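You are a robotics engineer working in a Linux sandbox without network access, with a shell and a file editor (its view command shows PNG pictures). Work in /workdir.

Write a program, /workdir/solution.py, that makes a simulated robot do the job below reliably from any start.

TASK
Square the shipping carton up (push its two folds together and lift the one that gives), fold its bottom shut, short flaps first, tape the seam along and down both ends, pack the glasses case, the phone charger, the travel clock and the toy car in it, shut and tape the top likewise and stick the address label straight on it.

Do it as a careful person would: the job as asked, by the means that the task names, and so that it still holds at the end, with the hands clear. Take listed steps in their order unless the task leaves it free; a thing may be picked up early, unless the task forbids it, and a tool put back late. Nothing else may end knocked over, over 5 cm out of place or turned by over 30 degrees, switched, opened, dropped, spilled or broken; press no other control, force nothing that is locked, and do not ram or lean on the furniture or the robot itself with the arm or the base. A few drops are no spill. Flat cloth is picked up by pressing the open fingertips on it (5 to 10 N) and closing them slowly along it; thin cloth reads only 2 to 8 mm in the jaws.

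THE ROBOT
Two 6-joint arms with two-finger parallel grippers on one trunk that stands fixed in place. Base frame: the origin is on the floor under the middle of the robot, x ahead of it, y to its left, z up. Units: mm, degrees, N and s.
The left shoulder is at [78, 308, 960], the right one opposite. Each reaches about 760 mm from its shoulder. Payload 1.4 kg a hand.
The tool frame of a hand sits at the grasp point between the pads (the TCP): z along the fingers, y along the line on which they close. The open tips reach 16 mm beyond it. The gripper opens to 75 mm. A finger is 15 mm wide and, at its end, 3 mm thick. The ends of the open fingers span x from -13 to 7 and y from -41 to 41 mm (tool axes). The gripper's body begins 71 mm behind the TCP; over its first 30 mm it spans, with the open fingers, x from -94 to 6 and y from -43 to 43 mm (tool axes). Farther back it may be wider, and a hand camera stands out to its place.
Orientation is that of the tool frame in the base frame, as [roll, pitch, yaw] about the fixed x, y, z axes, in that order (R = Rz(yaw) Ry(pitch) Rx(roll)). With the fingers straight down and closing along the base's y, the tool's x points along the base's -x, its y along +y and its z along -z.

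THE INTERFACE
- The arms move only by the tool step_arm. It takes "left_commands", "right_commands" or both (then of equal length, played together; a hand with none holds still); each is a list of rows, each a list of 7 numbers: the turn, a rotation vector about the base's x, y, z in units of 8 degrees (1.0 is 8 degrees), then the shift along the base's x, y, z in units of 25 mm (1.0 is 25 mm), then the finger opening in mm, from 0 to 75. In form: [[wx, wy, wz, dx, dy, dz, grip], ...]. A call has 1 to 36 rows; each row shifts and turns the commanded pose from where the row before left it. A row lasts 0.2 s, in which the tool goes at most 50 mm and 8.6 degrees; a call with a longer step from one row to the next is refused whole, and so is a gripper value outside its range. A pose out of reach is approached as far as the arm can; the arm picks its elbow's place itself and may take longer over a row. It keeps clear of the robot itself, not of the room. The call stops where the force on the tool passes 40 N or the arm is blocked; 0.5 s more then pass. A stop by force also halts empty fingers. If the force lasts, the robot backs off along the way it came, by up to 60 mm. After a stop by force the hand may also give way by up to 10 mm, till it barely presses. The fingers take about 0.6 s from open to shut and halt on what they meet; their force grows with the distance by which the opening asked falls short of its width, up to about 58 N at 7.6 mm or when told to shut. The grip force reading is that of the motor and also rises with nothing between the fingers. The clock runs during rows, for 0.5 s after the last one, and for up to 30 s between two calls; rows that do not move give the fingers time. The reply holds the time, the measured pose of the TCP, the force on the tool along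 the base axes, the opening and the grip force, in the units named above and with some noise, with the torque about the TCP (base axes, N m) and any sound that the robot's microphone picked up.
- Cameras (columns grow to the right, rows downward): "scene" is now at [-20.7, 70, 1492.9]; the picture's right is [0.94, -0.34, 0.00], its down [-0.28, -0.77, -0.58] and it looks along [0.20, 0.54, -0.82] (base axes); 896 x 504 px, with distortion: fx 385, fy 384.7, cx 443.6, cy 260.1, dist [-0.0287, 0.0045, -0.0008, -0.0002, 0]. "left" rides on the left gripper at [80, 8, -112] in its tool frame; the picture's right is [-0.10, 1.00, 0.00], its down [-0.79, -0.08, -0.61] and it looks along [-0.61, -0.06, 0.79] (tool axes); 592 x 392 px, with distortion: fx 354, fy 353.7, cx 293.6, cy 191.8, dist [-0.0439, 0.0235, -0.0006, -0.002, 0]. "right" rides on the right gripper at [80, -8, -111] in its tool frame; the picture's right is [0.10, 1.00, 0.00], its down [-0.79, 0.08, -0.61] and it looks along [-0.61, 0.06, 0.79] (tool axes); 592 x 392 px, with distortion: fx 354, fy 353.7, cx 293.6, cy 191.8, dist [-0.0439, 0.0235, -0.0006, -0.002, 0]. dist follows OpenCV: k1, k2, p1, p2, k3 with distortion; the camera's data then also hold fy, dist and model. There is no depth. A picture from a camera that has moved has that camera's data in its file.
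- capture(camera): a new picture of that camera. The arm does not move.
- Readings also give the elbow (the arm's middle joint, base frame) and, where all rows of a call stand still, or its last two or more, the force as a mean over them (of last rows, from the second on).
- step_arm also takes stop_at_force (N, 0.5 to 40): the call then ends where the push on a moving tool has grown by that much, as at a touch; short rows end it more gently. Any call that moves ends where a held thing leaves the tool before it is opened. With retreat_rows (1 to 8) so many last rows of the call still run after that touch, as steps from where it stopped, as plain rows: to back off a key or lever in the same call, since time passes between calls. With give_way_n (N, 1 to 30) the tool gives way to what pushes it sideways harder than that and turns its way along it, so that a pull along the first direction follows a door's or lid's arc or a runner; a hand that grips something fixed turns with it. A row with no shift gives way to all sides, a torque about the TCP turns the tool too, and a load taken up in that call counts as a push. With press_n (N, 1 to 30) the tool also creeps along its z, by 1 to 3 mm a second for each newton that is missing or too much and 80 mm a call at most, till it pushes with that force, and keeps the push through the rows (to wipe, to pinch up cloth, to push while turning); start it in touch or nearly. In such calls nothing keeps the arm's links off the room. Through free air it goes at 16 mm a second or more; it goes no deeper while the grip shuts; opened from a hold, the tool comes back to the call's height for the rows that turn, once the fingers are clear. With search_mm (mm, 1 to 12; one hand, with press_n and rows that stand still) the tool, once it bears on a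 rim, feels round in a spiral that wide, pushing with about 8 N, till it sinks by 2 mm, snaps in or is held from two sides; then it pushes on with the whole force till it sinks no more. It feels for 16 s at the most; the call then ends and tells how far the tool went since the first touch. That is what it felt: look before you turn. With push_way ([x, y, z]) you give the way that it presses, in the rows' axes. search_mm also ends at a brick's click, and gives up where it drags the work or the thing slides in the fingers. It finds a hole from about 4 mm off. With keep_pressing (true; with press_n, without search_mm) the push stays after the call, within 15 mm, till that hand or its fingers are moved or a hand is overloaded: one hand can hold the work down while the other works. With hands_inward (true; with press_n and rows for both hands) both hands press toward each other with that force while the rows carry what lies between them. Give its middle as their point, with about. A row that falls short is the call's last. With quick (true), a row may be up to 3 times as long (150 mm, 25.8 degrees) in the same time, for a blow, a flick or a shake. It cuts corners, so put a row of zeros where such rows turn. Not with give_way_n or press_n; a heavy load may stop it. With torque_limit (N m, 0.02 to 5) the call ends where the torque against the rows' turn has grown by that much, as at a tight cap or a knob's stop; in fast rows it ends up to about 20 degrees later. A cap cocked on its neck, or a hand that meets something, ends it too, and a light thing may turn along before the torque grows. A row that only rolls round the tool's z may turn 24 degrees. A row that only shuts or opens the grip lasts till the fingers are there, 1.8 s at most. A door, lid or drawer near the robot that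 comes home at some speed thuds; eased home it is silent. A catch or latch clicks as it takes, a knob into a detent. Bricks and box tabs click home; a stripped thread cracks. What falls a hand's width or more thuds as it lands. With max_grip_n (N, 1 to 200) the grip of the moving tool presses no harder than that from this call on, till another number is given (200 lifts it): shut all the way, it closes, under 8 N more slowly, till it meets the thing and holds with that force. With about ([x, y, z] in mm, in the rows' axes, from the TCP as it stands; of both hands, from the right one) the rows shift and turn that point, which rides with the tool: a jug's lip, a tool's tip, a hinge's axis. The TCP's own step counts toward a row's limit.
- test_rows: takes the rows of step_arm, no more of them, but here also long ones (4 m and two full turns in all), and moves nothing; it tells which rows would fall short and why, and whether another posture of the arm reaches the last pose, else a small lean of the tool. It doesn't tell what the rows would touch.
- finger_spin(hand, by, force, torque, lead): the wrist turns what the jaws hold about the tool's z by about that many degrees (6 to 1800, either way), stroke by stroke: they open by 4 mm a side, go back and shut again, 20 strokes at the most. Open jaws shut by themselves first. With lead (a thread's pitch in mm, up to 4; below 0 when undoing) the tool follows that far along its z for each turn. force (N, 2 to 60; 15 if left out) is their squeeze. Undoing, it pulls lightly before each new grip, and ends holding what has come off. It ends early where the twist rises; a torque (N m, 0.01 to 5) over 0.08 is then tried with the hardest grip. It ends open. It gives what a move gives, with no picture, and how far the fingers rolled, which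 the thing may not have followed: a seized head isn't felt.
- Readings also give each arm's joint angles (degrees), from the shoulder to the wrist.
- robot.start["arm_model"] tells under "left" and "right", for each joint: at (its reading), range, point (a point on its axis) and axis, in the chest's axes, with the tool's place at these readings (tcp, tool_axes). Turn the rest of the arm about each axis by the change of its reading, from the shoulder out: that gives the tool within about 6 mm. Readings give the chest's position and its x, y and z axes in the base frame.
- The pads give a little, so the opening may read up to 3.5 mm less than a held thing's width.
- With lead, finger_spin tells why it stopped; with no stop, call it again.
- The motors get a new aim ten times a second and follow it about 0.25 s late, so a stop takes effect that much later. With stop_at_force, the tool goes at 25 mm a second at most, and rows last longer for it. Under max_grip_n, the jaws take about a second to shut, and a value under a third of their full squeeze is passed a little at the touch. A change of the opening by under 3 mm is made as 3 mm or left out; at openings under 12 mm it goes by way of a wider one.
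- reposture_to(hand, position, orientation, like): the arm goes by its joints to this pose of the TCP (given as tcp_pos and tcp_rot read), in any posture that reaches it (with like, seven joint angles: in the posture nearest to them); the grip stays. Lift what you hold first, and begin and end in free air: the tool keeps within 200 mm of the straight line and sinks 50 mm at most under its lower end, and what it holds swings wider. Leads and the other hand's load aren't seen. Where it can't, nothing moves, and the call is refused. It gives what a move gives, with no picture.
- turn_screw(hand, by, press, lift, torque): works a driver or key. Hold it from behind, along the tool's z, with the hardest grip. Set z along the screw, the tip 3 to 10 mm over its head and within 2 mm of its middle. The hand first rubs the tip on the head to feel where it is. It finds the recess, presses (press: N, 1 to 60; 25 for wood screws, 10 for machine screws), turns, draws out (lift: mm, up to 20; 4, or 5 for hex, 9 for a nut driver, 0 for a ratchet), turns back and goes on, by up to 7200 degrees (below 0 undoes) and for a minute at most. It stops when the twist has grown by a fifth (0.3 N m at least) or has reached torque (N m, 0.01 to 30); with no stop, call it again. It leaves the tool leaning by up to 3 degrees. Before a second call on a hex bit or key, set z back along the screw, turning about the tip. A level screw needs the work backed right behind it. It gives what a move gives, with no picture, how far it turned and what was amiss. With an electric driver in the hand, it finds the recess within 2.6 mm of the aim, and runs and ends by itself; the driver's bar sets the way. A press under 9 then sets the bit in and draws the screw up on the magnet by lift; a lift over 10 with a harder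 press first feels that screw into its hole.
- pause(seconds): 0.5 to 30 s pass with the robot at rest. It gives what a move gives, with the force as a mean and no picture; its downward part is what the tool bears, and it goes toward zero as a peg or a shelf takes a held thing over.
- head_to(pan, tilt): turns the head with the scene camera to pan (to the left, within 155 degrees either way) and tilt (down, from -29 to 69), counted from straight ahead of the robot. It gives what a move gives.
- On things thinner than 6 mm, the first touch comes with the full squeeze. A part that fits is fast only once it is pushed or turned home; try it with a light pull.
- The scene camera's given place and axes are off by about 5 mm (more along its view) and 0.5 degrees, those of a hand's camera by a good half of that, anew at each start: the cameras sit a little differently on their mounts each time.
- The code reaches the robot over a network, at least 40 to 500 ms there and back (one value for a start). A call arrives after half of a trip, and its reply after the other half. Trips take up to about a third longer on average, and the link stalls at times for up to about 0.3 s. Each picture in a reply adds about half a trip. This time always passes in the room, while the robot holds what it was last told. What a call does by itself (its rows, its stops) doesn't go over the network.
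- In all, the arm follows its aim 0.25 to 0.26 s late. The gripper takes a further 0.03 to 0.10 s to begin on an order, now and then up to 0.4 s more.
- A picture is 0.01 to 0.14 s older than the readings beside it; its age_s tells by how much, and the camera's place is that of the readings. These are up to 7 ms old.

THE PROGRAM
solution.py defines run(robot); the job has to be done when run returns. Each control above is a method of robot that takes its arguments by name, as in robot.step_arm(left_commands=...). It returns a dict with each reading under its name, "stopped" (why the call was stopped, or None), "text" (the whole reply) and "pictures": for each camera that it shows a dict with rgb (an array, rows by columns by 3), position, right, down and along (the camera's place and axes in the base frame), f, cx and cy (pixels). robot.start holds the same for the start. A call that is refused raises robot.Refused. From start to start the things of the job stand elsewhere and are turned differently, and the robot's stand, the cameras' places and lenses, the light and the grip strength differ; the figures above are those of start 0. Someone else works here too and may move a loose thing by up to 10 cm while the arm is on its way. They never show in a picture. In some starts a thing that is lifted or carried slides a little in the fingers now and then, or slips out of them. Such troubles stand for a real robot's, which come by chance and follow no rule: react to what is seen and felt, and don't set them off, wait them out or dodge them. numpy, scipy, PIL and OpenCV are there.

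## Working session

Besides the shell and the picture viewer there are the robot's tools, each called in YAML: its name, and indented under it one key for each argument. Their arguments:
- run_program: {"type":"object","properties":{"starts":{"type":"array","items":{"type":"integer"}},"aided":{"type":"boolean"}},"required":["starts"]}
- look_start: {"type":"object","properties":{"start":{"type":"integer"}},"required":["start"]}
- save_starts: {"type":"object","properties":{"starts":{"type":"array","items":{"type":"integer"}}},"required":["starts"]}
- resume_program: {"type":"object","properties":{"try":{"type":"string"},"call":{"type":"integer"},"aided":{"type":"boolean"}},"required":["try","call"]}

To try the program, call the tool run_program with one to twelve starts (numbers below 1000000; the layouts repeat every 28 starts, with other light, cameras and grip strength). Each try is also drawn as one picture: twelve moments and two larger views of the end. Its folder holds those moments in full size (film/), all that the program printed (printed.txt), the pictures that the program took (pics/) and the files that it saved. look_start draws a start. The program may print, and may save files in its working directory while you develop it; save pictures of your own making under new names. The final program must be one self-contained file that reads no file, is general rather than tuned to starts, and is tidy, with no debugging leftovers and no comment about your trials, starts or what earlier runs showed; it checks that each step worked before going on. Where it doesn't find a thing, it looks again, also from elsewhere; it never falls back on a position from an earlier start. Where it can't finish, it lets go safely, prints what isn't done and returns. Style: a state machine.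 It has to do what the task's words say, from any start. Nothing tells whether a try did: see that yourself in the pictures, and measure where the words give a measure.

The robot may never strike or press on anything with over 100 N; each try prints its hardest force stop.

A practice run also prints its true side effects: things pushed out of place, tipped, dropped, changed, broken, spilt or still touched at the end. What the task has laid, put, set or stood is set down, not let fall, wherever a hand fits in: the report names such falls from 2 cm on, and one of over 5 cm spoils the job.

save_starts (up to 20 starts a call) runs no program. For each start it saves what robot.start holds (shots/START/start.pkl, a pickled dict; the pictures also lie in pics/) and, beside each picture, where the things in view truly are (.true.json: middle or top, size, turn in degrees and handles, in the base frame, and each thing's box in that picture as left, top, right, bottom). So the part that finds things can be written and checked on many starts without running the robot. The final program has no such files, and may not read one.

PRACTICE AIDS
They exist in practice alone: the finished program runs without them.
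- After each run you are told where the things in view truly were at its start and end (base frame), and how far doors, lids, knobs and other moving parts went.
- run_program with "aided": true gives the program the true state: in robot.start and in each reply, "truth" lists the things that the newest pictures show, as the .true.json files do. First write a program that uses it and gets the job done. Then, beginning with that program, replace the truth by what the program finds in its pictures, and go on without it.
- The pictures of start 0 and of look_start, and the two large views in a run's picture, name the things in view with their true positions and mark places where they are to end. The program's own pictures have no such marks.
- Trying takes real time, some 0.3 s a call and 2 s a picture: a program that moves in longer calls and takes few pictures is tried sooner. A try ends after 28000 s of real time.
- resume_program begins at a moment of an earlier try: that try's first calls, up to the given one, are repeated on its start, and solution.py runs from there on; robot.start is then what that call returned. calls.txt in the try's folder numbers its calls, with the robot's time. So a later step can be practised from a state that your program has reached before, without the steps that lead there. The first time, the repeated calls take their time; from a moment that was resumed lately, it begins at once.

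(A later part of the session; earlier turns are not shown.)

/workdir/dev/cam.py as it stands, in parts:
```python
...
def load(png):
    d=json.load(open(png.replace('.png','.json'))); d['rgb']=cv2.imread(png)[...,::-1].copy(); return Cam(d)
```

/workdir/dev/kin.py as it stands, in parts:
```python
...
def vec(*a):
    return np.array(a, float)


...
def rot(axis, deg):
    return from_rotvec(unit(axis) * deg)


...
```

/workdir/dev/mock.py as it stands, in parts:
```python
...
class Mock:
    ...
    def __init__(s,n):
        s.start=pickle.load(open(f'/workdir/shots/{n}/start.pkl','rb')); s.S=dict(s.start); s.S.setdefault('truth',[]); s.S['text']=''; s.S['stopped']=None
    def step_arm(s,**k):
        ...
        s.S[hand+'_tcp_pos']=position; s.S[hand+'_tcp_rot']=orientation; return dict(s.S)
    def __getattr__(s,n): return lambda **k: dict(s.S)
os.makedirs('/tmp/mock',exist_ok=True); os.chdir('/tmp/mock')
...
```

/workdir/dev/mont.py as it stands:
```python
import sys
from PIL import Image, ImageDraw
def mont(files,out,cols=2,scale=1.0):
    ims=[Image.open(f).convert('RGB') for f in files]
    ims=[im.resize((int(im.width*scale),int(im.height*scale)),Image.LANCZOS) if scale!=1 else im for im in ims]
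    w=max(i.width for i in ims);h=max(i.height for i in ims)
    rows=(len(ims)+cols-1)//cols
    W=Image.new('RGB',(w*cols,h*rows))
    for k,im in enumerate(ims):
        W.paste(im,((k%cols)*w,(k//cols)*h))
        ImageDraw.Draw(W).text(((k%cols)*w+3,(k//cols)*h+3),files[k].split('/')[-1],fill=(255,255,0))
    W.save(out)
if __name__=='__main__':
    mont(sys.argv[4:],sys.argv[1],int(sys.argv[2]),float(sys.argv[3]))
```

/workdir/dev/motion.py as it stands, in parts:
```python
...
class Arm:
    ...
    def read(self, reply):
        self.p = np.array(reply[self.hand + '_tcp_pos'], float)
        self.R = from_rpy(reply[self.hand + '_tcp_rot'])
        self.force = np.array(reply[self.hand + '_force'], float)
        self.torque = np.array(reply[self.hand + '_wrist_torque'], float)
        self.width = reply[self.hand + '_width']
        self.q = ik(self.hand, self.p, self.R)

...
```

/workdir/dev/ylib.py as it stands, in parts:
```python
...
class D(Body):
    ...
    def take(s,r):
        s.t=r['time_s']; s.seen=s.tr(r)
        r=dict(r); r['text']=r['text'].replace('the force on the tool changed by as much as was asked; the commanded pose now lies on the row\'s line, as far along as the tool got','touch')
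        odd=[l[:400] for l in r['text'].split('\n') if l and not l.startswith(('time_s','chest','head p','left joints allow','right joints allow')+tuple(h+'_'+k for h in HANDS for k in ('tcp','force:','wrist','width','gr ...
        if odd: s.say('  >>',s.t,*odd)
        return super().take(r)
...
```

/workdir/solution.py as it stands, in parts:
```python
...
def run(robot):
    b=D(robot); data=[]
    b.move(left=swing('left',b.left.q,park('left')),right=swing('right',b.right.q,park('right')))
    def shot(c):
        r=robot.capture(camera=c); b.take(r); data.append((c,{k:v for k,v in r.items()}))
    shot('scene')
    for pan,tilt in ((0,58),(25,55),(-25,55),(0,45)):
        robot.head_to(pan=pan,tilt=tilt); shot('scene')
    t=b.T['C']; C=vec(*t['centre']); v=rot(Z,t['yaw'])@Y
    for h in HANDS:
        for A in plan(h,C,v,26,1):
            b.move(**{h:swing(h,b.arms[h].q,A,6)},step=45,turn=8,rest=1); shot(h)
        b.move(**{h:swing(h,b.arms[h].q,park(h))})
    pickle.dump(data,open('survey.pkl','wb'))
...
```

run_program:
  starts: [27,3,8,10]
  aided: true

```text
start 27: the program crashed; ended at 5 s after 2 calls; force stops 0; side effects: none; picture: runs/049_start27/film.png
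truly, at the start (base frame, mm): shipping carton middle [448.0, 25.0, 742.0], turned -88.0 degrees; glasses case middle [306.0, -433.0, 762.0], turned 170.0 degrees; shipping carton inside top [404.0, 24.0, 818.0], turned -88.0 degrees; phone charger middle [401.0, -361.0, 758.0], turned 164.0 degrees; travel clock middle [328.0, -342.0, 772.0], turned 173.0 degrees; toy car middle [252.0, -325.0, 763.0], turned 171.0 degrees; address label middle [514.0, -417.0, 815.0], turned -96.0 degrees; lost property tray middle [316.0, -388.0, 747.0], turned 168.0 degrees; shipping carton left bottom flap middle [362.0, 58.0, 748.0], turned to 0.0 degrees (shut 90.0, open 0.0); shipping carton front bottom flap middle [359.0, 22.0, 742.0], turned to 0.0 degrees (shut 90.0, open 0.0); shipping carton back bottom flap middle [364.0, -127.0, 751.0], turned to 0.0 degrees (shut 90.0, open 0.0); shipping carton right bottom flap middle [369.0, -162.0, 744.0], turned to -0.0 degrees (shut 90.0, open 0.0); shipping carton left wall middle [447.0, 60.0, 748.0], turned to 2.0 degrees (shut 90.0, open 0.0); shipping carton right wall middle [453.0, -160.0, 744.0], turned to 2.0 degrees (shut 90.0, open 0.0); label feeder middle [540.0, -420.0, 777.0], turned -96.0 degrees; shipping carton back wall middle [452.0, -125.0, 751.0], turned to 178.0 degrees (shut 90.0, open 0.0)
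truly, at the end (base frame, mm): shipping carton middle [448.0, 25.0, 742.0], turned -88.0 degrees; glasses case middle [306.0, -433.0, 762.0], turned 170.0 degrees; shipping carton inside top [404.0, 24.0, 818.0], turned -88.0 degrees; phone charger middle [401.0, -361.0, 758.0], turned 164.0 degrees; travel clock middle [328.0, -342.0, 772.0], turned 173.0 degrees; toy car middle [252.0, -325.0, 763.0], turned 171.0 degrees; address label middle [514.0, -417.0, 815.0], turned -96.0 degrees; lost property tray middle [316.0, -388.0, 747.0], turned 168.0 degrees; shipping carton right bottom flap middle [369.0, -162.0, 744.0], turned to -0.0 degrees (shut 90.0, open 0.0); shipping carton back bottom flap middle [364.0, -127.0, 751.0], turned to 0.0 degrees (shut 90.0, open 0.0); label feeder middle [540.0, -420.0, 777.0], turned -96.0 degrees; shipping carton right wall middle [453.0, -160.0, 744.0], turned to 2.0 degrees (shut 90.0, open 0.0)
truly, parts that move: shipping carton left bottom flap turns from 90 (shut) to 0 (open) degrees: 0 at the start, 0 to 0 on the way, 0 at the end; shipping carton front bottom flap turns from 90 (shut) to 0 (open) degrees: 0 at the start, 0 to 0 on the way, 0 at the end; shipping carton back bottom flap turns from 90 (shut) to 0 (open) degrees: 0 at the start, 0 to 0 on the way, 0 at the end; shipping carton right bottom flap turns from 90 (shut) to 0 (open) degrees: -0 at the start, -0 to -0 on the way, -0 at the end; shipping carton left wall turns from 90 (shut) to 0 (open) degrees: 2 at the start, 2 to 2 on the way, 2 at the end; shipping carton right wall turns from 90 (shut) to 0 (open) degrees: 2 at the start, 2 to 2 on the way, 2 at the end; shipping carton back wall turns from 90 (shut) to 0 (open) degrees: 178 at the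 start, 178 to 178 on the way, 178 at the end
Traceback (most recent call last):
  File "solution.py", line 25, in run
    shot('scene')
    ~~~~^^^^^^^^^
  File "solution.py", line 24, in shot
    r=robot.capture(camera=c); b.take(r); data.append((c,{k:v for k,v in r.items()}))
                               ~~~~~~^^^
  File "/workdir/dev/ylib.py", line 25, in take
    s.t=r['time_s']; s.seen=s.tr(r)
        ~^^^^^^^^^^
KeyError: 'time_s'

start 3: the program crashed; ended at 5 s after 2 calls; force stops 0; side effects: none; picture: runs/049_start3/film.png
truly, at the start (base frame, mm): shipping carton middle [470.0, 129.0, 742.0], turned -112.0 degrees; glasses case middle [478.0, -279.0, 762.0], turned -87.0 degrees; shipping carton inside top [429.0, 145.0, 818.0], turned -112.0 degrees; phone charger middle [386.0, -203.0, 758.0], turned -93.0 degrees; travel clock middle [383.0, -278.0, 772.0], turned -84.0 degrees; toy car middle [385.0, -356.0, 763.0], turned -86.0 degrees; address label middle [600.0, -232.0, 815.0], turned -75.0 degrees; shipping carton front bottom flap middle [388.0, 162.0, 742.0], turned to 0.0 degrees (shut 90.0, open 0.0); shipping carton back bottom flap middle [332.0, 23.0, 751.0], turned to 0.0 degrees (shut 90.0, open 0.0); shipping carton left bottom flap middle [404.0, 193.0, 748.0], turned to 0.0 degrees (shut 90.0, open 0.0); shipping carton right bottom flap middle [322.0, -11.0, 744.0], turned to -0.0 degrees (shut 90.0, open 0.0); lost property tray middle [432.0, -280.0, 747.0], turned -89.0 degrees; shipping carton back wall middle [414.0, -10.0, 751.0], turned to 178.0 degrees (shut 90.0, open 0.0); shipping carton left wall middle [483.0, 162.0, 748.0], turned to 2.0 degrees (shut 90.0, open 0.0); shipping carton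 right wall middle [401.0, -43.0, 744.0], turned to 2.0 degrees (shut 90.0, open 0.0); shipping carton right top flap middle [480.0, -74.0, 744.0], turned to -0.0 degrees (shut 90.0, open 0.0)
truly, at the end (base frame, mm): shipping carton middle [470.0, 129.0, 742.0], turned -112.0 degrees; glasses case middle [478.0, -279.0, 762.0], turned -87.0 degrees; shipping carton inside top [429.0, 145.0, 818.0], turned -112.0 degrees; phone charger middle [386.0, -203.0, 758.0], turned -93.0 degrees; travel clock middle [383.0, -278.0, 772.0], turned -84.0 degrees; toy car middle [385.0, -356.0, 763.0], turned -86.0 degrees; address label middle [600.0, -232.0, 815.0], turned -75.0 degrees; lost property tray middle [432.0, -280.0, 747.0], turned -89.0 degrees; red tape gun middle [458.0, 379.0, 769.0], turned -4.0 degrees; shipping carton left bottom flap middle [404.0, 193.0, 748.0], turned to 0.0 degrees (shut 90.0, open 0.0); shipping carton front bottom flap middle [388.0, 162.0, 742.0], turned to 0.0 degrees (shut 90.0, open 0.0)
truly, parts that move: shipping carton front bottom flap turns from 90 (shut) to 0 (open) degrees: 0 at the start, 0 to 0 on the way, 0 at the end; shipping carton back bottom flap turns from 90 (shut) to 0 (open) degrees: 0 at the start, 0 to 0 on the way, 0 at the end; shipping carton left bottom flap turns from 90 (shut) to 0 (open) degrees: 0 at the start, 0 to 0 on the way, 0 at the end; shipping carton right bottom flap turns from 90 (shut) to 0 (open) degrees: -0 at the start, -0 to -0 on the way, -0 at the end; shipping carton back wall turns from 90 (shut) to 0 (open) degrees: 178 at the start, 178 to 178 on the way, 178 at the end; shipping carton left wall turns from 90 (shut) to 0 (open) degrees: 2 at the start, 2 to 2 on the way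, 2 at the end; shipping carton right wall turns from 90 (shut) to 0 (open) degrees: 2 at the start, 2 to 2 on the way, 2 at the end; shipping carton right top flap turns from 90 (shut) to 0 (open) degrees: -0 at the start, -0 to -0 on the way, -0 at the end
Traceback (most recent call last):
  File "solution.py", line 25, in run
    shot('scene')
    ~~~~^^^^^^^^^
  File "solution.py", line 24, in shot
    r=robot.capture(camera=c); b.take(r); data.append((c,{k:v for k,v in r.items()}))
                               ~~~~~~^^^
  File "/workdir/dev/ylib.py", line 25, in take
    s.t=r['time_s']; s.seen=s.tr(r)
        ~^^^^^^^^^^
KeyError: 'time_s'

start 8: the program crashed; ended at 4 s after 2 calls; force stops 0; side effects: none; picture: runs/049_start8/film.png
truly, at the start (base frame, mm): shipping carton middle [462.0, 203.0, 742.0], turned -75.0 degrees; glasses case middle [516.0, -234.0, 762.0], turned 29.0 degrees; shipping carton inside top [419.0, 192.0, 818.0], turned -75.0 degrees; phone charger middle [488.0, -350.0, 758.0], turned 23.0 degrees; travel clock middle [557.0, -319.0, 772.0], turned 32.0 degrees; toy car middle [626.0, -284.0, 763.0], turned 30.0 degrees; address label middle [702.0, -152.0, 815.0], turned -78.0 degrees; shipping carton front bottom flap middle [376.0, 181.0, 742.0], turned to 0.0 degrees (shut 90.0, open 0.0); shipping carton left bottom flap middle [371.0, 216.0, 748.0], turned to 0.0 degrees (shut 90.0, open 0.0); shipping carton back bottom flap middle [414.0, 36.0, 751.0], turned to 0.0 degrees (shut 90.0, open 0.0); shipping carton left wall middle [454.0, 237.0, 748.0], turned to 2.0 degrees (shut 90.0, open 0.0); shipping carton right bottom flap middle [427.0, 3.0, 744.0], turned to -0.0 degrees (shut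 90.0, open 0.0); shipping carton back wall middle [500.0, 58.0, 751.0], turned to 178.0 degrees (shut 90.0, open 0.0); shipping carton left top flap middle [536.0, 259.0, 748.0], turned to 0.0 degrees (shut 90.0, open 0.0); shipping carton front top flap middle [548.0, 226.0, 742.0], turned to 0.0 degrees (shut 90.0, open 0.0); lost property tray middle [537.0, -275.0, 747.0], turned 27.0 degrees
truly, at the end (base frame, mm): shipping carton middle [462.0, 203.0, 742.0], turned -75.0 degrees; glasses case middle [516.0, -234.0, 762.0], turned 29.0 degrees; shipping carton inside top [419.0, 192.0, 818.0], turned -75.0 degrees; phone charger middle [488.0, -350.0, 758.0], turned 23.0 degrees; travel clock middle [557.0, -319.0, 772.0], turned 32.0 degrees; toy car middle [626.0, -284.0, 763.0], turned 30.0 degrees; address label middle [702.0, -152.0, 815.0], turned -78.0 degrees; red tape gun middle [425.0, 459.0, 769.0], turned 28.0 degrees; shipping carton left bottom flap middle [371.0, 216.0, 748.0], turned to 0.0 degrees (shut 90.0, open 0.0); shipping carton front bottom flap middle [376.0, 181.0, 742.0], turned to 0.0 degrees (shut 90.0, open 0.0); shipping carton left wall middle [454.0, 237.0, 748.0], turned to 2.0 degrees (shut 90.0, open 0.0); lost property tray middle [537.0, -275.0, 747.0], turned 27.0 degrees
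truly, parts that move: shipping carton front bottom flap turns from 90 (shut) to 0 (open) degrees: 0 at the start, 0 to 0 on the way, 0 at the end; shipping carton left bottom flap turns from 90 (shut) to 0 (open) degrees: 0 at the start, 0 to 0 on the way, 0 at the end; shipping carton back bottom flap turns from 90 (shut) to 0 (open) degrees: 0 at the start, 0 to 0 on the way, 0 at the end; shipping carton left wall turns from 90 (shut) to 0 (open) degrees: 2 at the start, 2 to 2 on the way, 2 at the end; shipping carton right bottom flap turns from 90 (shut) to 0 (open) degrees: -0 at the start, -0 to -0 on the way, -0 at the end; shipping carton back wall turns from 90 (shut) to 0 (open) degrees: 178 at the start, 178 to 178 on the way, 178 at the end; shipping carton left top flap turns from 90 (shut) to 0 (open) degrees: 0 at the start, 0 to 0 on the way, 0 at the end; shipping carton front top flap turns from 90 (shut) to 0 (open) degrees: 0 at the start, 0 to 0 on the way, 0 at the end
Traceback (most recent call last):
  File "solution.py", line 25, in run
    shot('scene')
    ~~~~^^^^^^^^^
  File "solution.py", line 24, in shot
    r=robot.capture(camera=c); b.take(r); data.append((c,{k:v for k,v in r.items()}))
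                               ~~~~~~^^^
  File "/workdir/dev/ylib.py", line 25, in take
    s.t=r['time_s']; s.seen=s.tr(r)
        ~^^^^^^^^^^
KeyError: 'time_s'

start 10: the program crashed; ended at 5 s after 2 calls; force stops 0; side effects: none; picture: runs/049_start10/film.png
truly, at the start (base frame, mm): glasses case middle [438.0, -317.0, 762.0], turned -81.0 degrees; shipping carton inside top [457.0, 83.0, 818.0], turned -96.0 degrees; phone charger middle [338.0, -251.0, 758.0], turned -87.0 degrees; travel clock middle [344.0, -327.0, 772.0], turned -78.0 degrees; toy car middle [354.0, -404.0, 763.0], turned -80.0 degrees; address label middle [580.0, -325.0, 815.0], turned -82.0 degrees; lost property tray middle [392.0, -323.0, 747.0], turned -83.0 degrees; shipping carton back bottom flap middle [398.0, -61.0, 751.0], turned to 0.0 degrees (shut 90.0, open 0.0); shipping carton front bottom flap middle [413.0, 88.0, 742.0], turned to 0.0 degrees (shut 90.0, open 0.0); shipping carton left bottom flap middle [421.0, 122.0, 748.0], turned to 0.0 degrees (shut 90.0, open 0.0); shipping carton right bottom flap middle [398.0, -97.0, 744.0], turned to -0.0 degrees (shut 90.0, open 0.0); shipping carton right wall middle [482.0, -106.0, 744.0], turned to 2.0 degrees (shut 90.0, open 0.0); shipping carton back wall middle [486.0, -71.0, 751.0], turned to 178.0 degrees (shut 90.0, open 0.0); shipping carton left wall middle [505.0, 114.0, 748.0], turned to 2.0 degrees (shut 90.0, open 0.0); label feeder middle [606.0, -322.0, 777.0], turned -82.0 degrees; shipping carton right top flap middle [567.0, -114.0, 744.0], turned to -0.0 degrees (shut 90.0, open 0.0)
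truly, at the end (base frame, mm): glasses case middle [438.0, -317.0, 762.0], turned -81.0 degrees; shipping carton inside top [457.0, 83.0, 818.0], turned -96.0 degrees; phone charger middle [338.0, -251.0, 758.0], turned -87.0 degrees; travel clock middle [344.0, -327.0, 772.0], turned -78.0 degrees; toy car middle [354.0, -404.0, 763.0], turned -80.0 degrees; address label middle [580.0, -325.0, 815.0], turned -82.0 degrees; lost property tray middle [392.0, -323.0, 747.0], turned -83.0 degrees; red tape gun middle [485.0, 282.0, 769.0], turned -5.0 degrees; shipping carton left bottom flap middle [421.0, 122.0, 748.0], turned to 0.0 degrees (shut 90.0, open 0.0)
truly, parts that move: shipping carton back bottom flap turns from 90 (shut) to 0 (open) degrees: 0 at the start, 0 to 0 on the way, 0 at the end; shipping carton front bottom flap turns from 90 (shut) to 0 (open) degrees: 0 at the start, 0 to 0 on the way, 0 at the end; shipping carton left bottom flap turns from 90 (shut) to 0 (open) degrees: 0 at the start, 0 to 0 on the way, 0 at the end; shipping carton right bottom flap turns from 90 (shut) to 0 (open) degrees: -0 at the start, -0 to -0 on the way, -0 at the end; shipping carton right wall turns from 90 (shut) to 0 (open) degrees: 2 at the start, 2 to 2 on the way, 2 at the end; shipping carton back wall turns from 90 (shut) to 0 (open) degrees: 178 at the start, 178 to 178 on the way, 178 at the end; shipping carton left wall turns from 90 (shut) to 0 (open) degrees: 2 at the start, 2 to 2 on the way, 2 at the end; shipping carton right top flap turns from 90 (shut) to 0 (open) degrees: -0 at the start, -0 to -0 on the way, -0 at the end
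Traceback (most recent call last):
  File "solution.py", line 25, in run
    shot('scene')
    ~~~~^^^^^^^^^
  File "solution.py", line 24, in shot
    r=robot.capture(camera=c); b.take(r); data.append((c,{k:v for k,v in r.items()}))
                               ~~~~~~^^^
  File "/workdir/dev/ylib.py", line 25, in take
    s.t=r['time_s']; s.seen=s.tr(r)
        ~^^^^^^^^^^
KeyError: 'time_s'
```

```bash
cd /workdir; python3 - <<'EOF'
s=open('solution.py').read()
s=s.replace("r=robot.capture(camera=c); b.take(r); data.append((c,{k:v for k,v in r.items()}))","r=robot.capture(camera=c); b.tr(r); data.append((c,dict(r),{h:(a.p,a.R,a.q,a.way,a.force,a.torque) for h,a in b.arms.items()}))")
s=s.replace("t=b.T['C']; C=vec(*t['centre']); v=rot(Z,t['yaw'])@Y","t=b.T['C inside']; v=rot(Z,t['yaw'])@Y; C=vec(*t['top'][:2],742)+v*44")
open('solution.py','w').write(s)
m=open('dev/mock.py').read()
m=m.replace("    def __getattr__","    def capture(s,camera): return {'text':'','stopped':None,'truth':s.S['truth'],'pictures':{camera:s.start['pictures'][camera]}}\n    def __getattr__")
m=m.replace("s.S=dict(s.start); s.S.setdefault('truth',[])","s.start['truth']=__import__('json').load(open(f'/workdir/shots/{n}/pics/000_scene.true.json'))['things']; s.S=dict(s.start)")
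open('dev/mock.py','w').write(m)
EOF
python3 dev/mock.py 27; python3 dev/mock.py 10
```

```text
mock ok

mock ok
```

run_program:
  starts: [27,3,8,10]
  aided: true

```text
start 27: the program ran to its end; ended at 268 s after 117 calls; force stops 0; side effects: none; picture: runs/050_start27/film.png
truly, at the start (base frame, mm): shipping carton middle [448.0, 25.0, 742.0], turned -88.0 degrees; glasses case middle [306.0, -433.0, 762.0], turned 170.0 degrees; shipping carton inside top [404.0, 24.0, 818.0], turned -88.0 degrees; phone charger middle [401.0, -361.0, 758.0], turned 164.0 degrees; travel clock middle [328.0, -342.0, 772.0], turned 173.0 degrees; toy car middle [252.0, -325.0, 763.0], turned 171.0 degrees; address label middle [514.0, -417.0, 815.0], turned -96.0 degrees; lost property tray middle [316.0, -388.0, 747.0], turned 168.0 degrees; shipping carton left bottom flap middle [362.0, 58.0, 748.0], turned to 0.0 degrees (shut 90.0, open 0.0); shipping carton front bottom flap middle [359.0, 22.0, 742.0], turned to 0.0 degrees (shut 90.0, open 0.0); shipping carton back bottom flap middle [364.0, -127.0, 751.0], turned to 0.0 degrees (shut 90.0, open 0.0); shipping carton right bottom flap middle [369.0, -162.0, 744.0], turned to -0.0 degrees (shut 90.0, open 0.0); shipping carton left wall middle [447.0, 60.0, 748.0], turned to 2.0 degrees (shut 90.0, open 0.0); shipping carton right wall middle [453.0, -160.0, 744.0], turned to 2.0 degrees (shut 90.0, open 0.0); label feeder middle [540.0, -420.0, 777.0], turned -96.0 degrees; shipping carton back wall middle [452.0, -125.0, 751.0], turned to 178.0 degrees (shut 90.0, open 0.0)
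truly, at the end (base frame, mm): glasses case middle [306.0, -433.0, 762.0], turned 170.0 degrees; shipping carton inside top [404.0, 24.0, 818.0], turned -88.0 degrees; phone charger middle [401.0, -361.0, 758.0], turned 164.0 degrees; travel clock middle [328.0, -342.0, 772.0], turned 173.0 degrees; toy car middle [252.0, -325.0, 763.0], turned 171.0 degrees; address label middle [514.0, -417.0, 815.0], turned -96.0 degrees; lost property tray middle [316.0, -388.0, 747.0], turned 168.0 degrees; shipping carton right bottom flap middle [369.0, -162.0, 744.0], turned to -0.0 degrees (shut 90.0, open 0.0); shipping carton back bottom flap middle [364.0, -127.0, 751.0], turned to 0.0 degrees (shut 90.0, open 0.0); label feeder middle [540.0, -420.0, 777.0], turned -96.0 degrees; shipping carton right wall middle [453.0, -160.0, 744.0], turned to 2.0 degrees (shut 90.0, open 0.0)
truly, parts that move: shipping carton left bottom flap turns from 90 (shut) to 0 (open) degrees: 0 at the start, 0 to 0 on the way, 0 at the end; shipping carton front bottom flap turns from 90 (shut) to 0 (open) degrees: 0 at the start, 0 to 0 on the way, 0 at the end; shipping carton back bottom flap turns from 90 (shut) to 0 (open) degrees: 0 at the start, 0 to 0 on the way, 0 at the end; shipping carton right bottom flap turns from 90 (shut) to 0 (open) degrees: -0 at the start, -0 to -0 on the way, -0 at the end; shipping carton left wall turns from 90 (shut) to 0 (open) degrees: 2 at the start, 2 to 2 on the way, 2 at the end; shipping carton right wall turns from 90 (shut) to 0 (open) degrees: 2 at the start, 2 to 2 on the way, 2 at the end; shipping carton back wall turns from 90 (shut) to 0 (open) degrees: 178 at the start, 178 to 178 on the way, 178 at the end; shipping carton front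 top flap turns from 90 (shut) to 0 (open) degrees: 0 at the start, 0 to 0 on the way, 0 at the end

start 3: the program ran to its end; ended at 242 s after 116 calls; force stops 0; side effects: none; picture: runs/050_start3/film.png
truly, at the start (base frame, mm): shipping carton middle [470.0, 129.0, 742.0], turned -112.0 degrees; glasses case middle [478.0, -279.0, 762.0], turned -87.0 degrees; shipping carton inside top [429.0, 145.0, 818.0], turned -112.0 degrees; phone charger middle [386.0, -203.0, 758.0], turned -93.0 degrees; travel clock middle [383.0, -278.0, 772.0], turned -84.0 degrees; toy car middle [385.0, -356.0, 763.0], turned -86.0 degrees; address label middle [600.0, -232.0, 815.0], turned -75.0 degrees; shipping carton front bottom flap middle [388.0, 162.0, 742.0], turned to 0.0 degrees (shut 90.0, open 0.0); shipping carton back bottom flap middle [332.0, 23.0, 751.0], turned to 0.0 degrees (shut 90.0, open 0.0); shipping carton left bottom flap middle [404.0, 193.0, 748.0], turned to 0.0 degrees (shut 90.0, open 0.0); shipping carton right bottom flap middle [322.0, -11.0, 744.0], turned to -0.0 degrees (shut 90.0, open 0.0); lost property tray middle [432.0, -280.0, 747.0], turned -89.0 degrees; shipping carton back wall middle [414.0, -10.0, 751.0], turned to 178.0 degrees (shut 90.0, open 0.0); shipping carton left wall middle [483.0, 162.0, 748.0], turned to 2.0 degrees (shut 90.0, open 0.0); shipping carton right wall middle [401.0, -43.0, 744.0], turned to 2.0 degrees (shut 90.0, open 0.0); shipping carton right top flap middle [480.0, -74.0, 744.0], turned to -0.0 degrees (shut 90.0, open 0.0)
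truly, at the end (base frame, mm): shipping carton middle [470.0, 129.0, 742.0], turned -112.0 degrees; glasses case middle [478.0, -279.0, 762.0], turned -87.0 degrees; shipping carton inside top [429.0, 145.0, 818.0], turned -112.0 degrees; phone charger middle [386.0, -203.0, 758.0], turned -93.0 degrees; travel clock middle [383.0, -278.0, 772.0], turned -84.0 degrees; toy car middle [385.0, -356.0, 763.0], turned -86.0 degrees; address label middle [600.0, -232.0, 815.0], turned -75.0 degrees; lost property tray middle [432.0, -280.0, 747.0], turned -89.0 degrees; red tape gun middle [458.0, 379.0, 769.0], turned -4.0 degrees; shipping carton left bottom flap middle [404.0, 193.0, 748.0], turned to 0.0 degrees (shut 90.0, open 0.0); shipping carton front bottom flap middle [388.0, 162.0, 742.0], turned to 0.0 degrees (shut 90.0, open 0.0)
truly, parts that move: shipping carton front bottom flap turns from 90 (shut) to 0 (open) degrees: 0 at the start, 0 to 0 on the way, 0 at the end; shipping carton back bottom flap turns from 90 (shut) to 0 (open) degrees: 0 at the start, 0 to 0 on the way, 0 at the end; shipping carton left bottom flap turns from 90 (shut) to 0 (open) degrees: 0 at the start, 0 to 0 on the way, 0 at the end; shipping carton right bottom flap turns from 90 (shut) to 0 (open) degrees: -0 at the start, -0 to -0 on the way, -0 at the end; shipping carton back wall turns from 90 (shut) to 0 (open) degrees: 178 at the start, 178 to 178 on the way, 178 at the end; shipping carton left wall turns from 90 (shut) to 0 (open) degrees: 2 at the start, 2 to 2 on the way, 2 at the end; shipping carton right wall turns from 90 (shut) to 0 (open) degrees: 2 at the start, 2 to 2 on the way, 2 at the end; shipping carton right top flap turns from 90 (shut) to 0 (open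) degrees: -0 at the start, -0 to -0 on the way, -0 at the end

start 8: the program ran to its end; ended at 245 s after 116 calls; force stops 0; side effects: none; picture: runs/050_start8/film.png
truly, at the start (base frame, mm): shipping carton middle [462.0, 203.0, 742.0], turned -75.0 degrees; glasses case middle [516.0, -234.0, 762.0], turned 29.0 degrees; shipping carton inside top [419.0, 192.0, 818.0], turned -75.0 degrees; phone charger middle [488.0, -350.0, 758.0], turned 23.0 degrees; travel clock middle [557.0, -319.0, 772.0], turned 32.0 degrees; toy car middle [626.0, -284.0, 763.0], turned 30.0 degrees; address label middle [702.0, -152.0, 815.0], turned -78.0 degrees; shipping carton front bottom flap middle [376.0, 181.0, 742.0], turned to 0.0 degrees (shut 90.0, open 0.0); shipping carton left bottom flap middle [371.0, 216.0, 748.0], turned to 0.0 degrees (shut 90.0, open 0.0); shipping carton back bottom flap middle [414.0, 36.0, 751.0], turned to 0.0 degrees (shut 90.0, open 0.0); shipping carton left wall middle [454.0, 237.0, 748.0], turned to 2.0 degrees (shut 90.0, open 0.0); shipping carton right bottom flap middle [427.0, 3.0, 744.0], turned to -0.0 degrees (shut 90.0, open 0.0); shipping carton back wall middle [500.0, 58.0, 751.0], turned to 178.0 degrees (shut 90.0, open 0.0); shipping carton left top flap middle [536.0, 259.0, 748.0], turned to 0.0 degrees (shut 90.0, open 0.0); shipping carton front top flap middle [548.0, 226.0, 742.0], turned to 0.0 degrees (shut 90.0, open 0.0); lost property tray middle [537.0, -275.0, 747.0], turned 27.0 degrees
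truly, at the end (base frame, mm): shipping carton middle [462.0, 203.0, 742.0], turned -75.0 degrees; glasses case middle [516.0, -234.0, 762.0], turned 29.0 degrees; shipping carton inside top [419.0, 192.0, 818.0], turned -75.0 degrees; phone charger middle [488.0, -350.0, 758.0], turned 23.0 degrees; travel clock middle [557.0, -319.0, 772.0], turned 32.0 degrees; toy car middle [626.0, -284.0, 763.0], turned 30.0 degrees; address label middle [702.0, -152.0, 815.0], turned -78.0 degrees; red tape gun middle [425.0, 459.0, 769.0], turned 28.0 degrees; shipping carton left bottom flap middle [371.0, 216.0, 748.0], turned to 0.0 degrees (shut 90.0, open 0.0); shipping carton front bottom flap middle [376.0, 181.0, 742.0], turned to 0.0 degrees (shut 90.0, open 0.0); shipping carton left wall middle [454.0, 237.0, 748.0], turned to 2.0 degrees (shut 90.0, open 0.0); lost property tray middle [537.0, -275.0, 747.0], turned 27.0 degrees
truly, parts that move: shipping carton front bottom flap turns from 90 (shut) to 0 (open) degrees: 0 at the start, 0 to 0 on the way, 0 at the end; shipping carton left bottom flap turns from 90 (shut) to 0 (open) degrees: 0 at the start, 0 to 0 on the way, 0 at the end; shipping carton back bottom flap turns from 90 (shut) to 0 (open) degrees: 0 at the start, 0 to 0 on the way, 0 at the end; shipping carton left wall turns from 90 (shut) to 0 (open) degrees: 2 at the start, 2 to 2 on the way, 2 at the end; shipping carton right bottom flap turns from 90 (shut) to 0 (open) degrees: -0 at the start, -0 to -0 on the way, -0 at the end; shipping carton back wall turns from 90 (shut) to 0 (open) degrees: 178 at the start, 178 to 178 on the way, 178 at the end; shipping carton left top flap turns from 90 (shut) to 0 (open) degrees: 0 at the start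, 0 to 0 on the way, 0 at the end; shipping carton front top flap turns from 90 (shut) to 0 (open) degrees: 0 at the start, 0 to 0 on the way, 0 at the end

start 10: the program ran to its end; ended at 271 s after 117 calls; force stops 0; side effects: none; picture: runs/050_start10/film.png
truly, at the start (base frame, mm): glasses case middle [438.0, -317.0, 762.0], turned -81.0 degrees; shipping carton inside top [457.0, 83.0, 818.0], turned -96.0 degrees; phone charger middle [338.0, -251.0, 758.0], turned -87.0 degrees; travel clock middle [344.0, -327.0, 772.0], turned -78.0 degrees; toy car middle [354.0, -404.0, 763.0], turned -80.0 degrees; address label middle [580.0, -325.0, 815.0], turned -82.0 degrees; lost property tray middle [392.0, -323.0, 747.0], turned -83.0 degrees; shipping carton back bottom flap middle [398.0, -61.0, 751.0], turned to 0.0 degrees (shut 90.0, open 0.0); shipping carton front bottom flap middle [413.0, 88.0, 742.0], turned to 0.0 degrees (shut 90.0, open 0.0); shipping carton left bottom flap middle [421.0, 122.0, 748.0], turned to 0.0 degrees (shut 90.0, open 0.0); shipping carton right bottom flap middle [398.0, -97.0, 744.0], turned to -0.0 degrees (shut 90.0, open 0.0); shipping carton right wall middle [482.0, -106.0, 744.0], turned to 2.0 degrees (shut 90.0, open 0.0); shipping carton back wall middle [486.0, -71.0, 751.0], turned to 178.0 degrees (shut 90.0, open 0.0); shipping carton left wall middle [505.0, 114.0, 748.0], turned to 2.0 degrees (shut 90.0, open 0.0); label feeder middle [606.0, -322.0, 777.0], turned -82.0 degrees; shipping carton right top flap middle [567.0, -114.0, 744.0], turned to -0.0 degrees (shut 90.0, open 0.0)
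truly, at the end (base frame, mm): shipping carton middle [502.0, 79.0, 742.0], turned -96.0 degrees; glasses case middle [438.0, -317.0, 762.0], turned -81.0 degrees; shipping carton inside top [457.0, 83.0, 818.0], turned -96.0 degrees; phone charger middle [338.0, -251.0, 758.0], turned -87.0 degrees; travel clock middle [344.0, -327.0, 772.0], turned -78.0 degrees; toy car middle [354.0, -404.0, 763.0], turned -80.0 degrees; address label middle [580.0, -325.0, 815.0], turned -82.0 degrees; lost property tray middle [392.0, -323.0, 747.0], turned -83.0 degrees; red tape gun middle [485.0, 282.0, 769.0], turned -5.0 degrees; shipping carton left bottom flap middle [421.0, 122.0, 748.0], turned to 0.0 degrees (shut 90.0, open 0.0); shipping carton right bottom flap middle [398.0, -97.0, 744.0], turned to -0.0 degrees (shut 90.0, open 0.0)
truly, parts that move: shipping carton back bottom flap turns from 90 (shut) to 0 (open) degrees: 0 at the start, 0 to 0 on the way, 0 at the end; shipping carton front bottom flap turns from 90 (shut) to 0 (open) degrees: 0 at the start, 0 to 0 on the way, 0 at the end; shipping carton left bottom flap turns from 90 (shut) to 0 (open) degrees: 0 at the start, 0 to 0 on the way, 0 at the end; shipping carton right bottom flap turns from 90 (shut) to 0 (open) degrees: -0 at the start, -0 to -0 on the way, -0 at the end; shipping carton right wall turns from 90 (shut) to 0 (open) degrees: 2 at the start, 2 to 2 on the way, 2 at the end; shipping carton back wall turns from 90 (shut) to 0 (open) degrees: 178 at the start, 178 to 178 on the way, 178 at the end; shipping carton left wall turns from 90 (shut) to 0 (open) degrees: 2 at the start, 2 to 2 on the way, 2 at the end; shipping carton right top flap turns from 90 (shut) to 0 (open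) degrees: -0 at the start, -0 to -0 on the way, -0 at the end
```

```bash
cd /workdir; python3 - <<'EOF'
import pickle
d=pickle.load(open('runs/050_start3/survey.pkl','rb'))
print(len(d))
for k in (1,8):
    c,r,a=d[k]; print(c,r.keys(),r['text'])
    for t in r['truth']: print('  ',{k:v for k,v in t.items() if k in('name','centre','size','box')})
EOF
f=$(ls runs/050_start3/pics/*left.png | sed -n '2,7p'); python3 dev/mont.py /tmp/m.png 3 1.0 $f
```

```text
57
scene dict_keys(['stopped', 'text', 'taken', 'truth', 'pictures']) taken
   {'name': 'shipping carton', 'centre': [470.0, 129.0, 742.0], 'size': [220.0, 101.0, 4.0]}
   {'name': 'glasses case', 'centre': [478.0, -279.0, 762.0], 'size': [145.0, 54.0, 36.0]}
   {'name': 'shipping carton inside', 'size': [208.0, 138.0]}
   {'name': 'phone charger', 'centre': [386.0, -203.0, 758.0], 'size': [30.0, 59.0, 28.0]}
   {'name': 'travel clock', 'centre': [383.0, -278.0, 772.0], 'size': [56.0, 28.0, 56.0]}
   {'name': 'toy car', 'centre': [385.0, -356.0, 763.0], 'size': [40.0, 76.0, 38.0]}
   {'name': 'address label', 'centre': [600.0, -232.0, 815.0], 'size': [76.0, 114.0, 0.0]}
   {'name': 'lost property tray', 'centre': [432.0, -280.0, 747.0], 'size': [240.0, 200.0, 14.0]}
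   {'name': 'red tape gun', 'centre': [458.0, 379.0, 769.0], 'size': [307.0, 125.0, 58.0]}
   {'name': 'shipping carton left bottom flap', 'centre': [404.0, 193.0, 748.0]}
   {'name': 'shipping carton front bottom flap', 'centre': [388.0, 162.0, 742.0]}
left dict_keys(['stopped', 'text', 'taken', 'truth', 'pictures']) taken
   {'name': 'glasses case', 'centre': [478.0, -279.0, 762.0], 'size': [145.0, 54.0, 36.0]}
   {'name': 'shipping carton inside', 'size': [208.0, 138.0]}
   {'name': 'phone charger', 'centre': [386.0, -203.0, 758.0], 'size': [30.0, 59.0, 28.0]}
   {'name': 'travel clock', 'centre': [383.0, -278.0, 772.0], 'size': [56.0, 28.0, 56.0]}
   {'name': 'toy car', 'centre': [385.0, -356.0, 763.0], 'size': [40.0, 76.0, 38.0]}
   {'name': 'address label', 'centre': [600.0, -232.0, 815.0], 'size': [76.0, 114.0, 0.0]}
   {'name': 'shipping carton left wall', 'centre': [483.0, 162.0, 748.0]}
   {'name': 'shipping carton front bottom flap', 'centre': [388.0, 162.0, 742.0]}
   {'name': 'shipping carton back wall', 'centre': [414.0, -10.0, 751.0]}
   {'name': 'shipping carton left bottom flap', 'centre': [404.0, 193.0, 748.0]}
   {'name': 'shipping carton front top flap', 'centre': [552.0, 96.0, 742.0]}
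   {'name': 'shipping carton left top flap', 'centre': [562.0, 130.0, 748.0]}
   {'name': 'shipping carton back bottom flap', 'centre': [332.0, 23.0, 751.0]}
   {'name': 'shipping carton back top flap', 'centre': [497.0, -43.0, 751.0]}
   {'name': 'shipping carton right wall', 'centre': [401.0, -43.0, 744.0]}
   {'name': 'shipping carton right bottom flap', 'centre': [322.0, -11.0, 744.0]}
```

View /tmp/m.png

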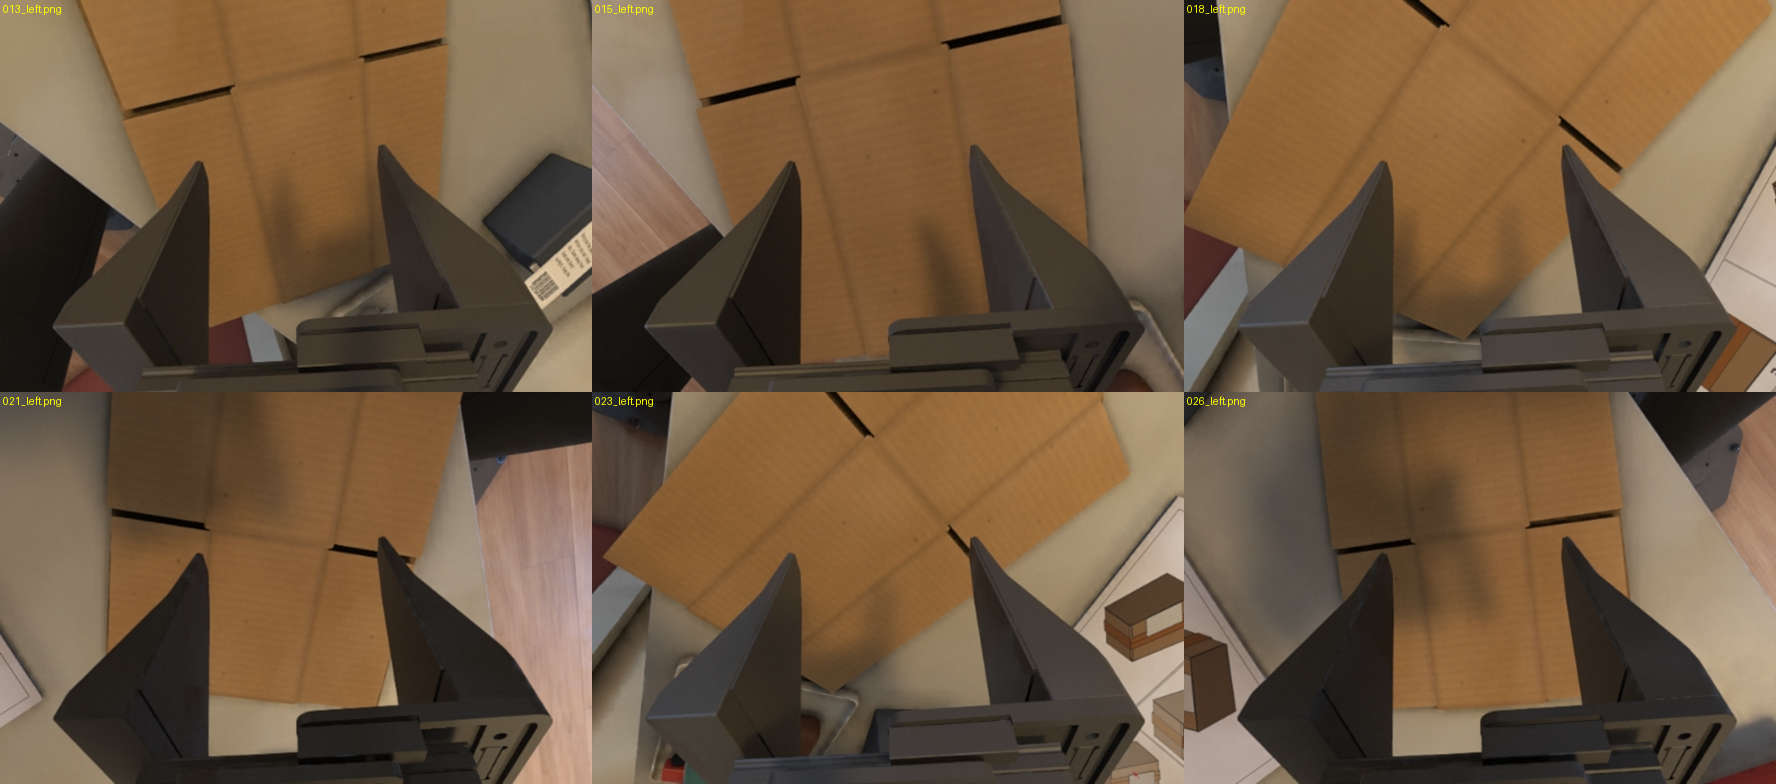

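```bash
cd /workdir; python3 - <<'EOF'
import pickle,cv2,numpy as np
ims=[]
for s in (27,3,8,10):
    d=pickle.load(open(f'runs/050_start{s}/survey.pkl','rb'))
    rgb=d[1][1]['pictures']['scene']['rgb']; L=np.log(cv2.GaussianBlur(rgb.astype(np.float32),(0,0),1)+6)
    f=L[...,0]-L[...,2]
    ims.append(np.hstack([rgb[60:400,100:800,::-1],cv2.applyColorMap(np.clip(f*180,0,255).astype(np.uint8),cv2.COLORMAP_TURBO)[60:400,100:800]]))
cv2.imwrite('/tmp/m.png',np.vstack(ims))
EOF
```

```text
(no output)
```

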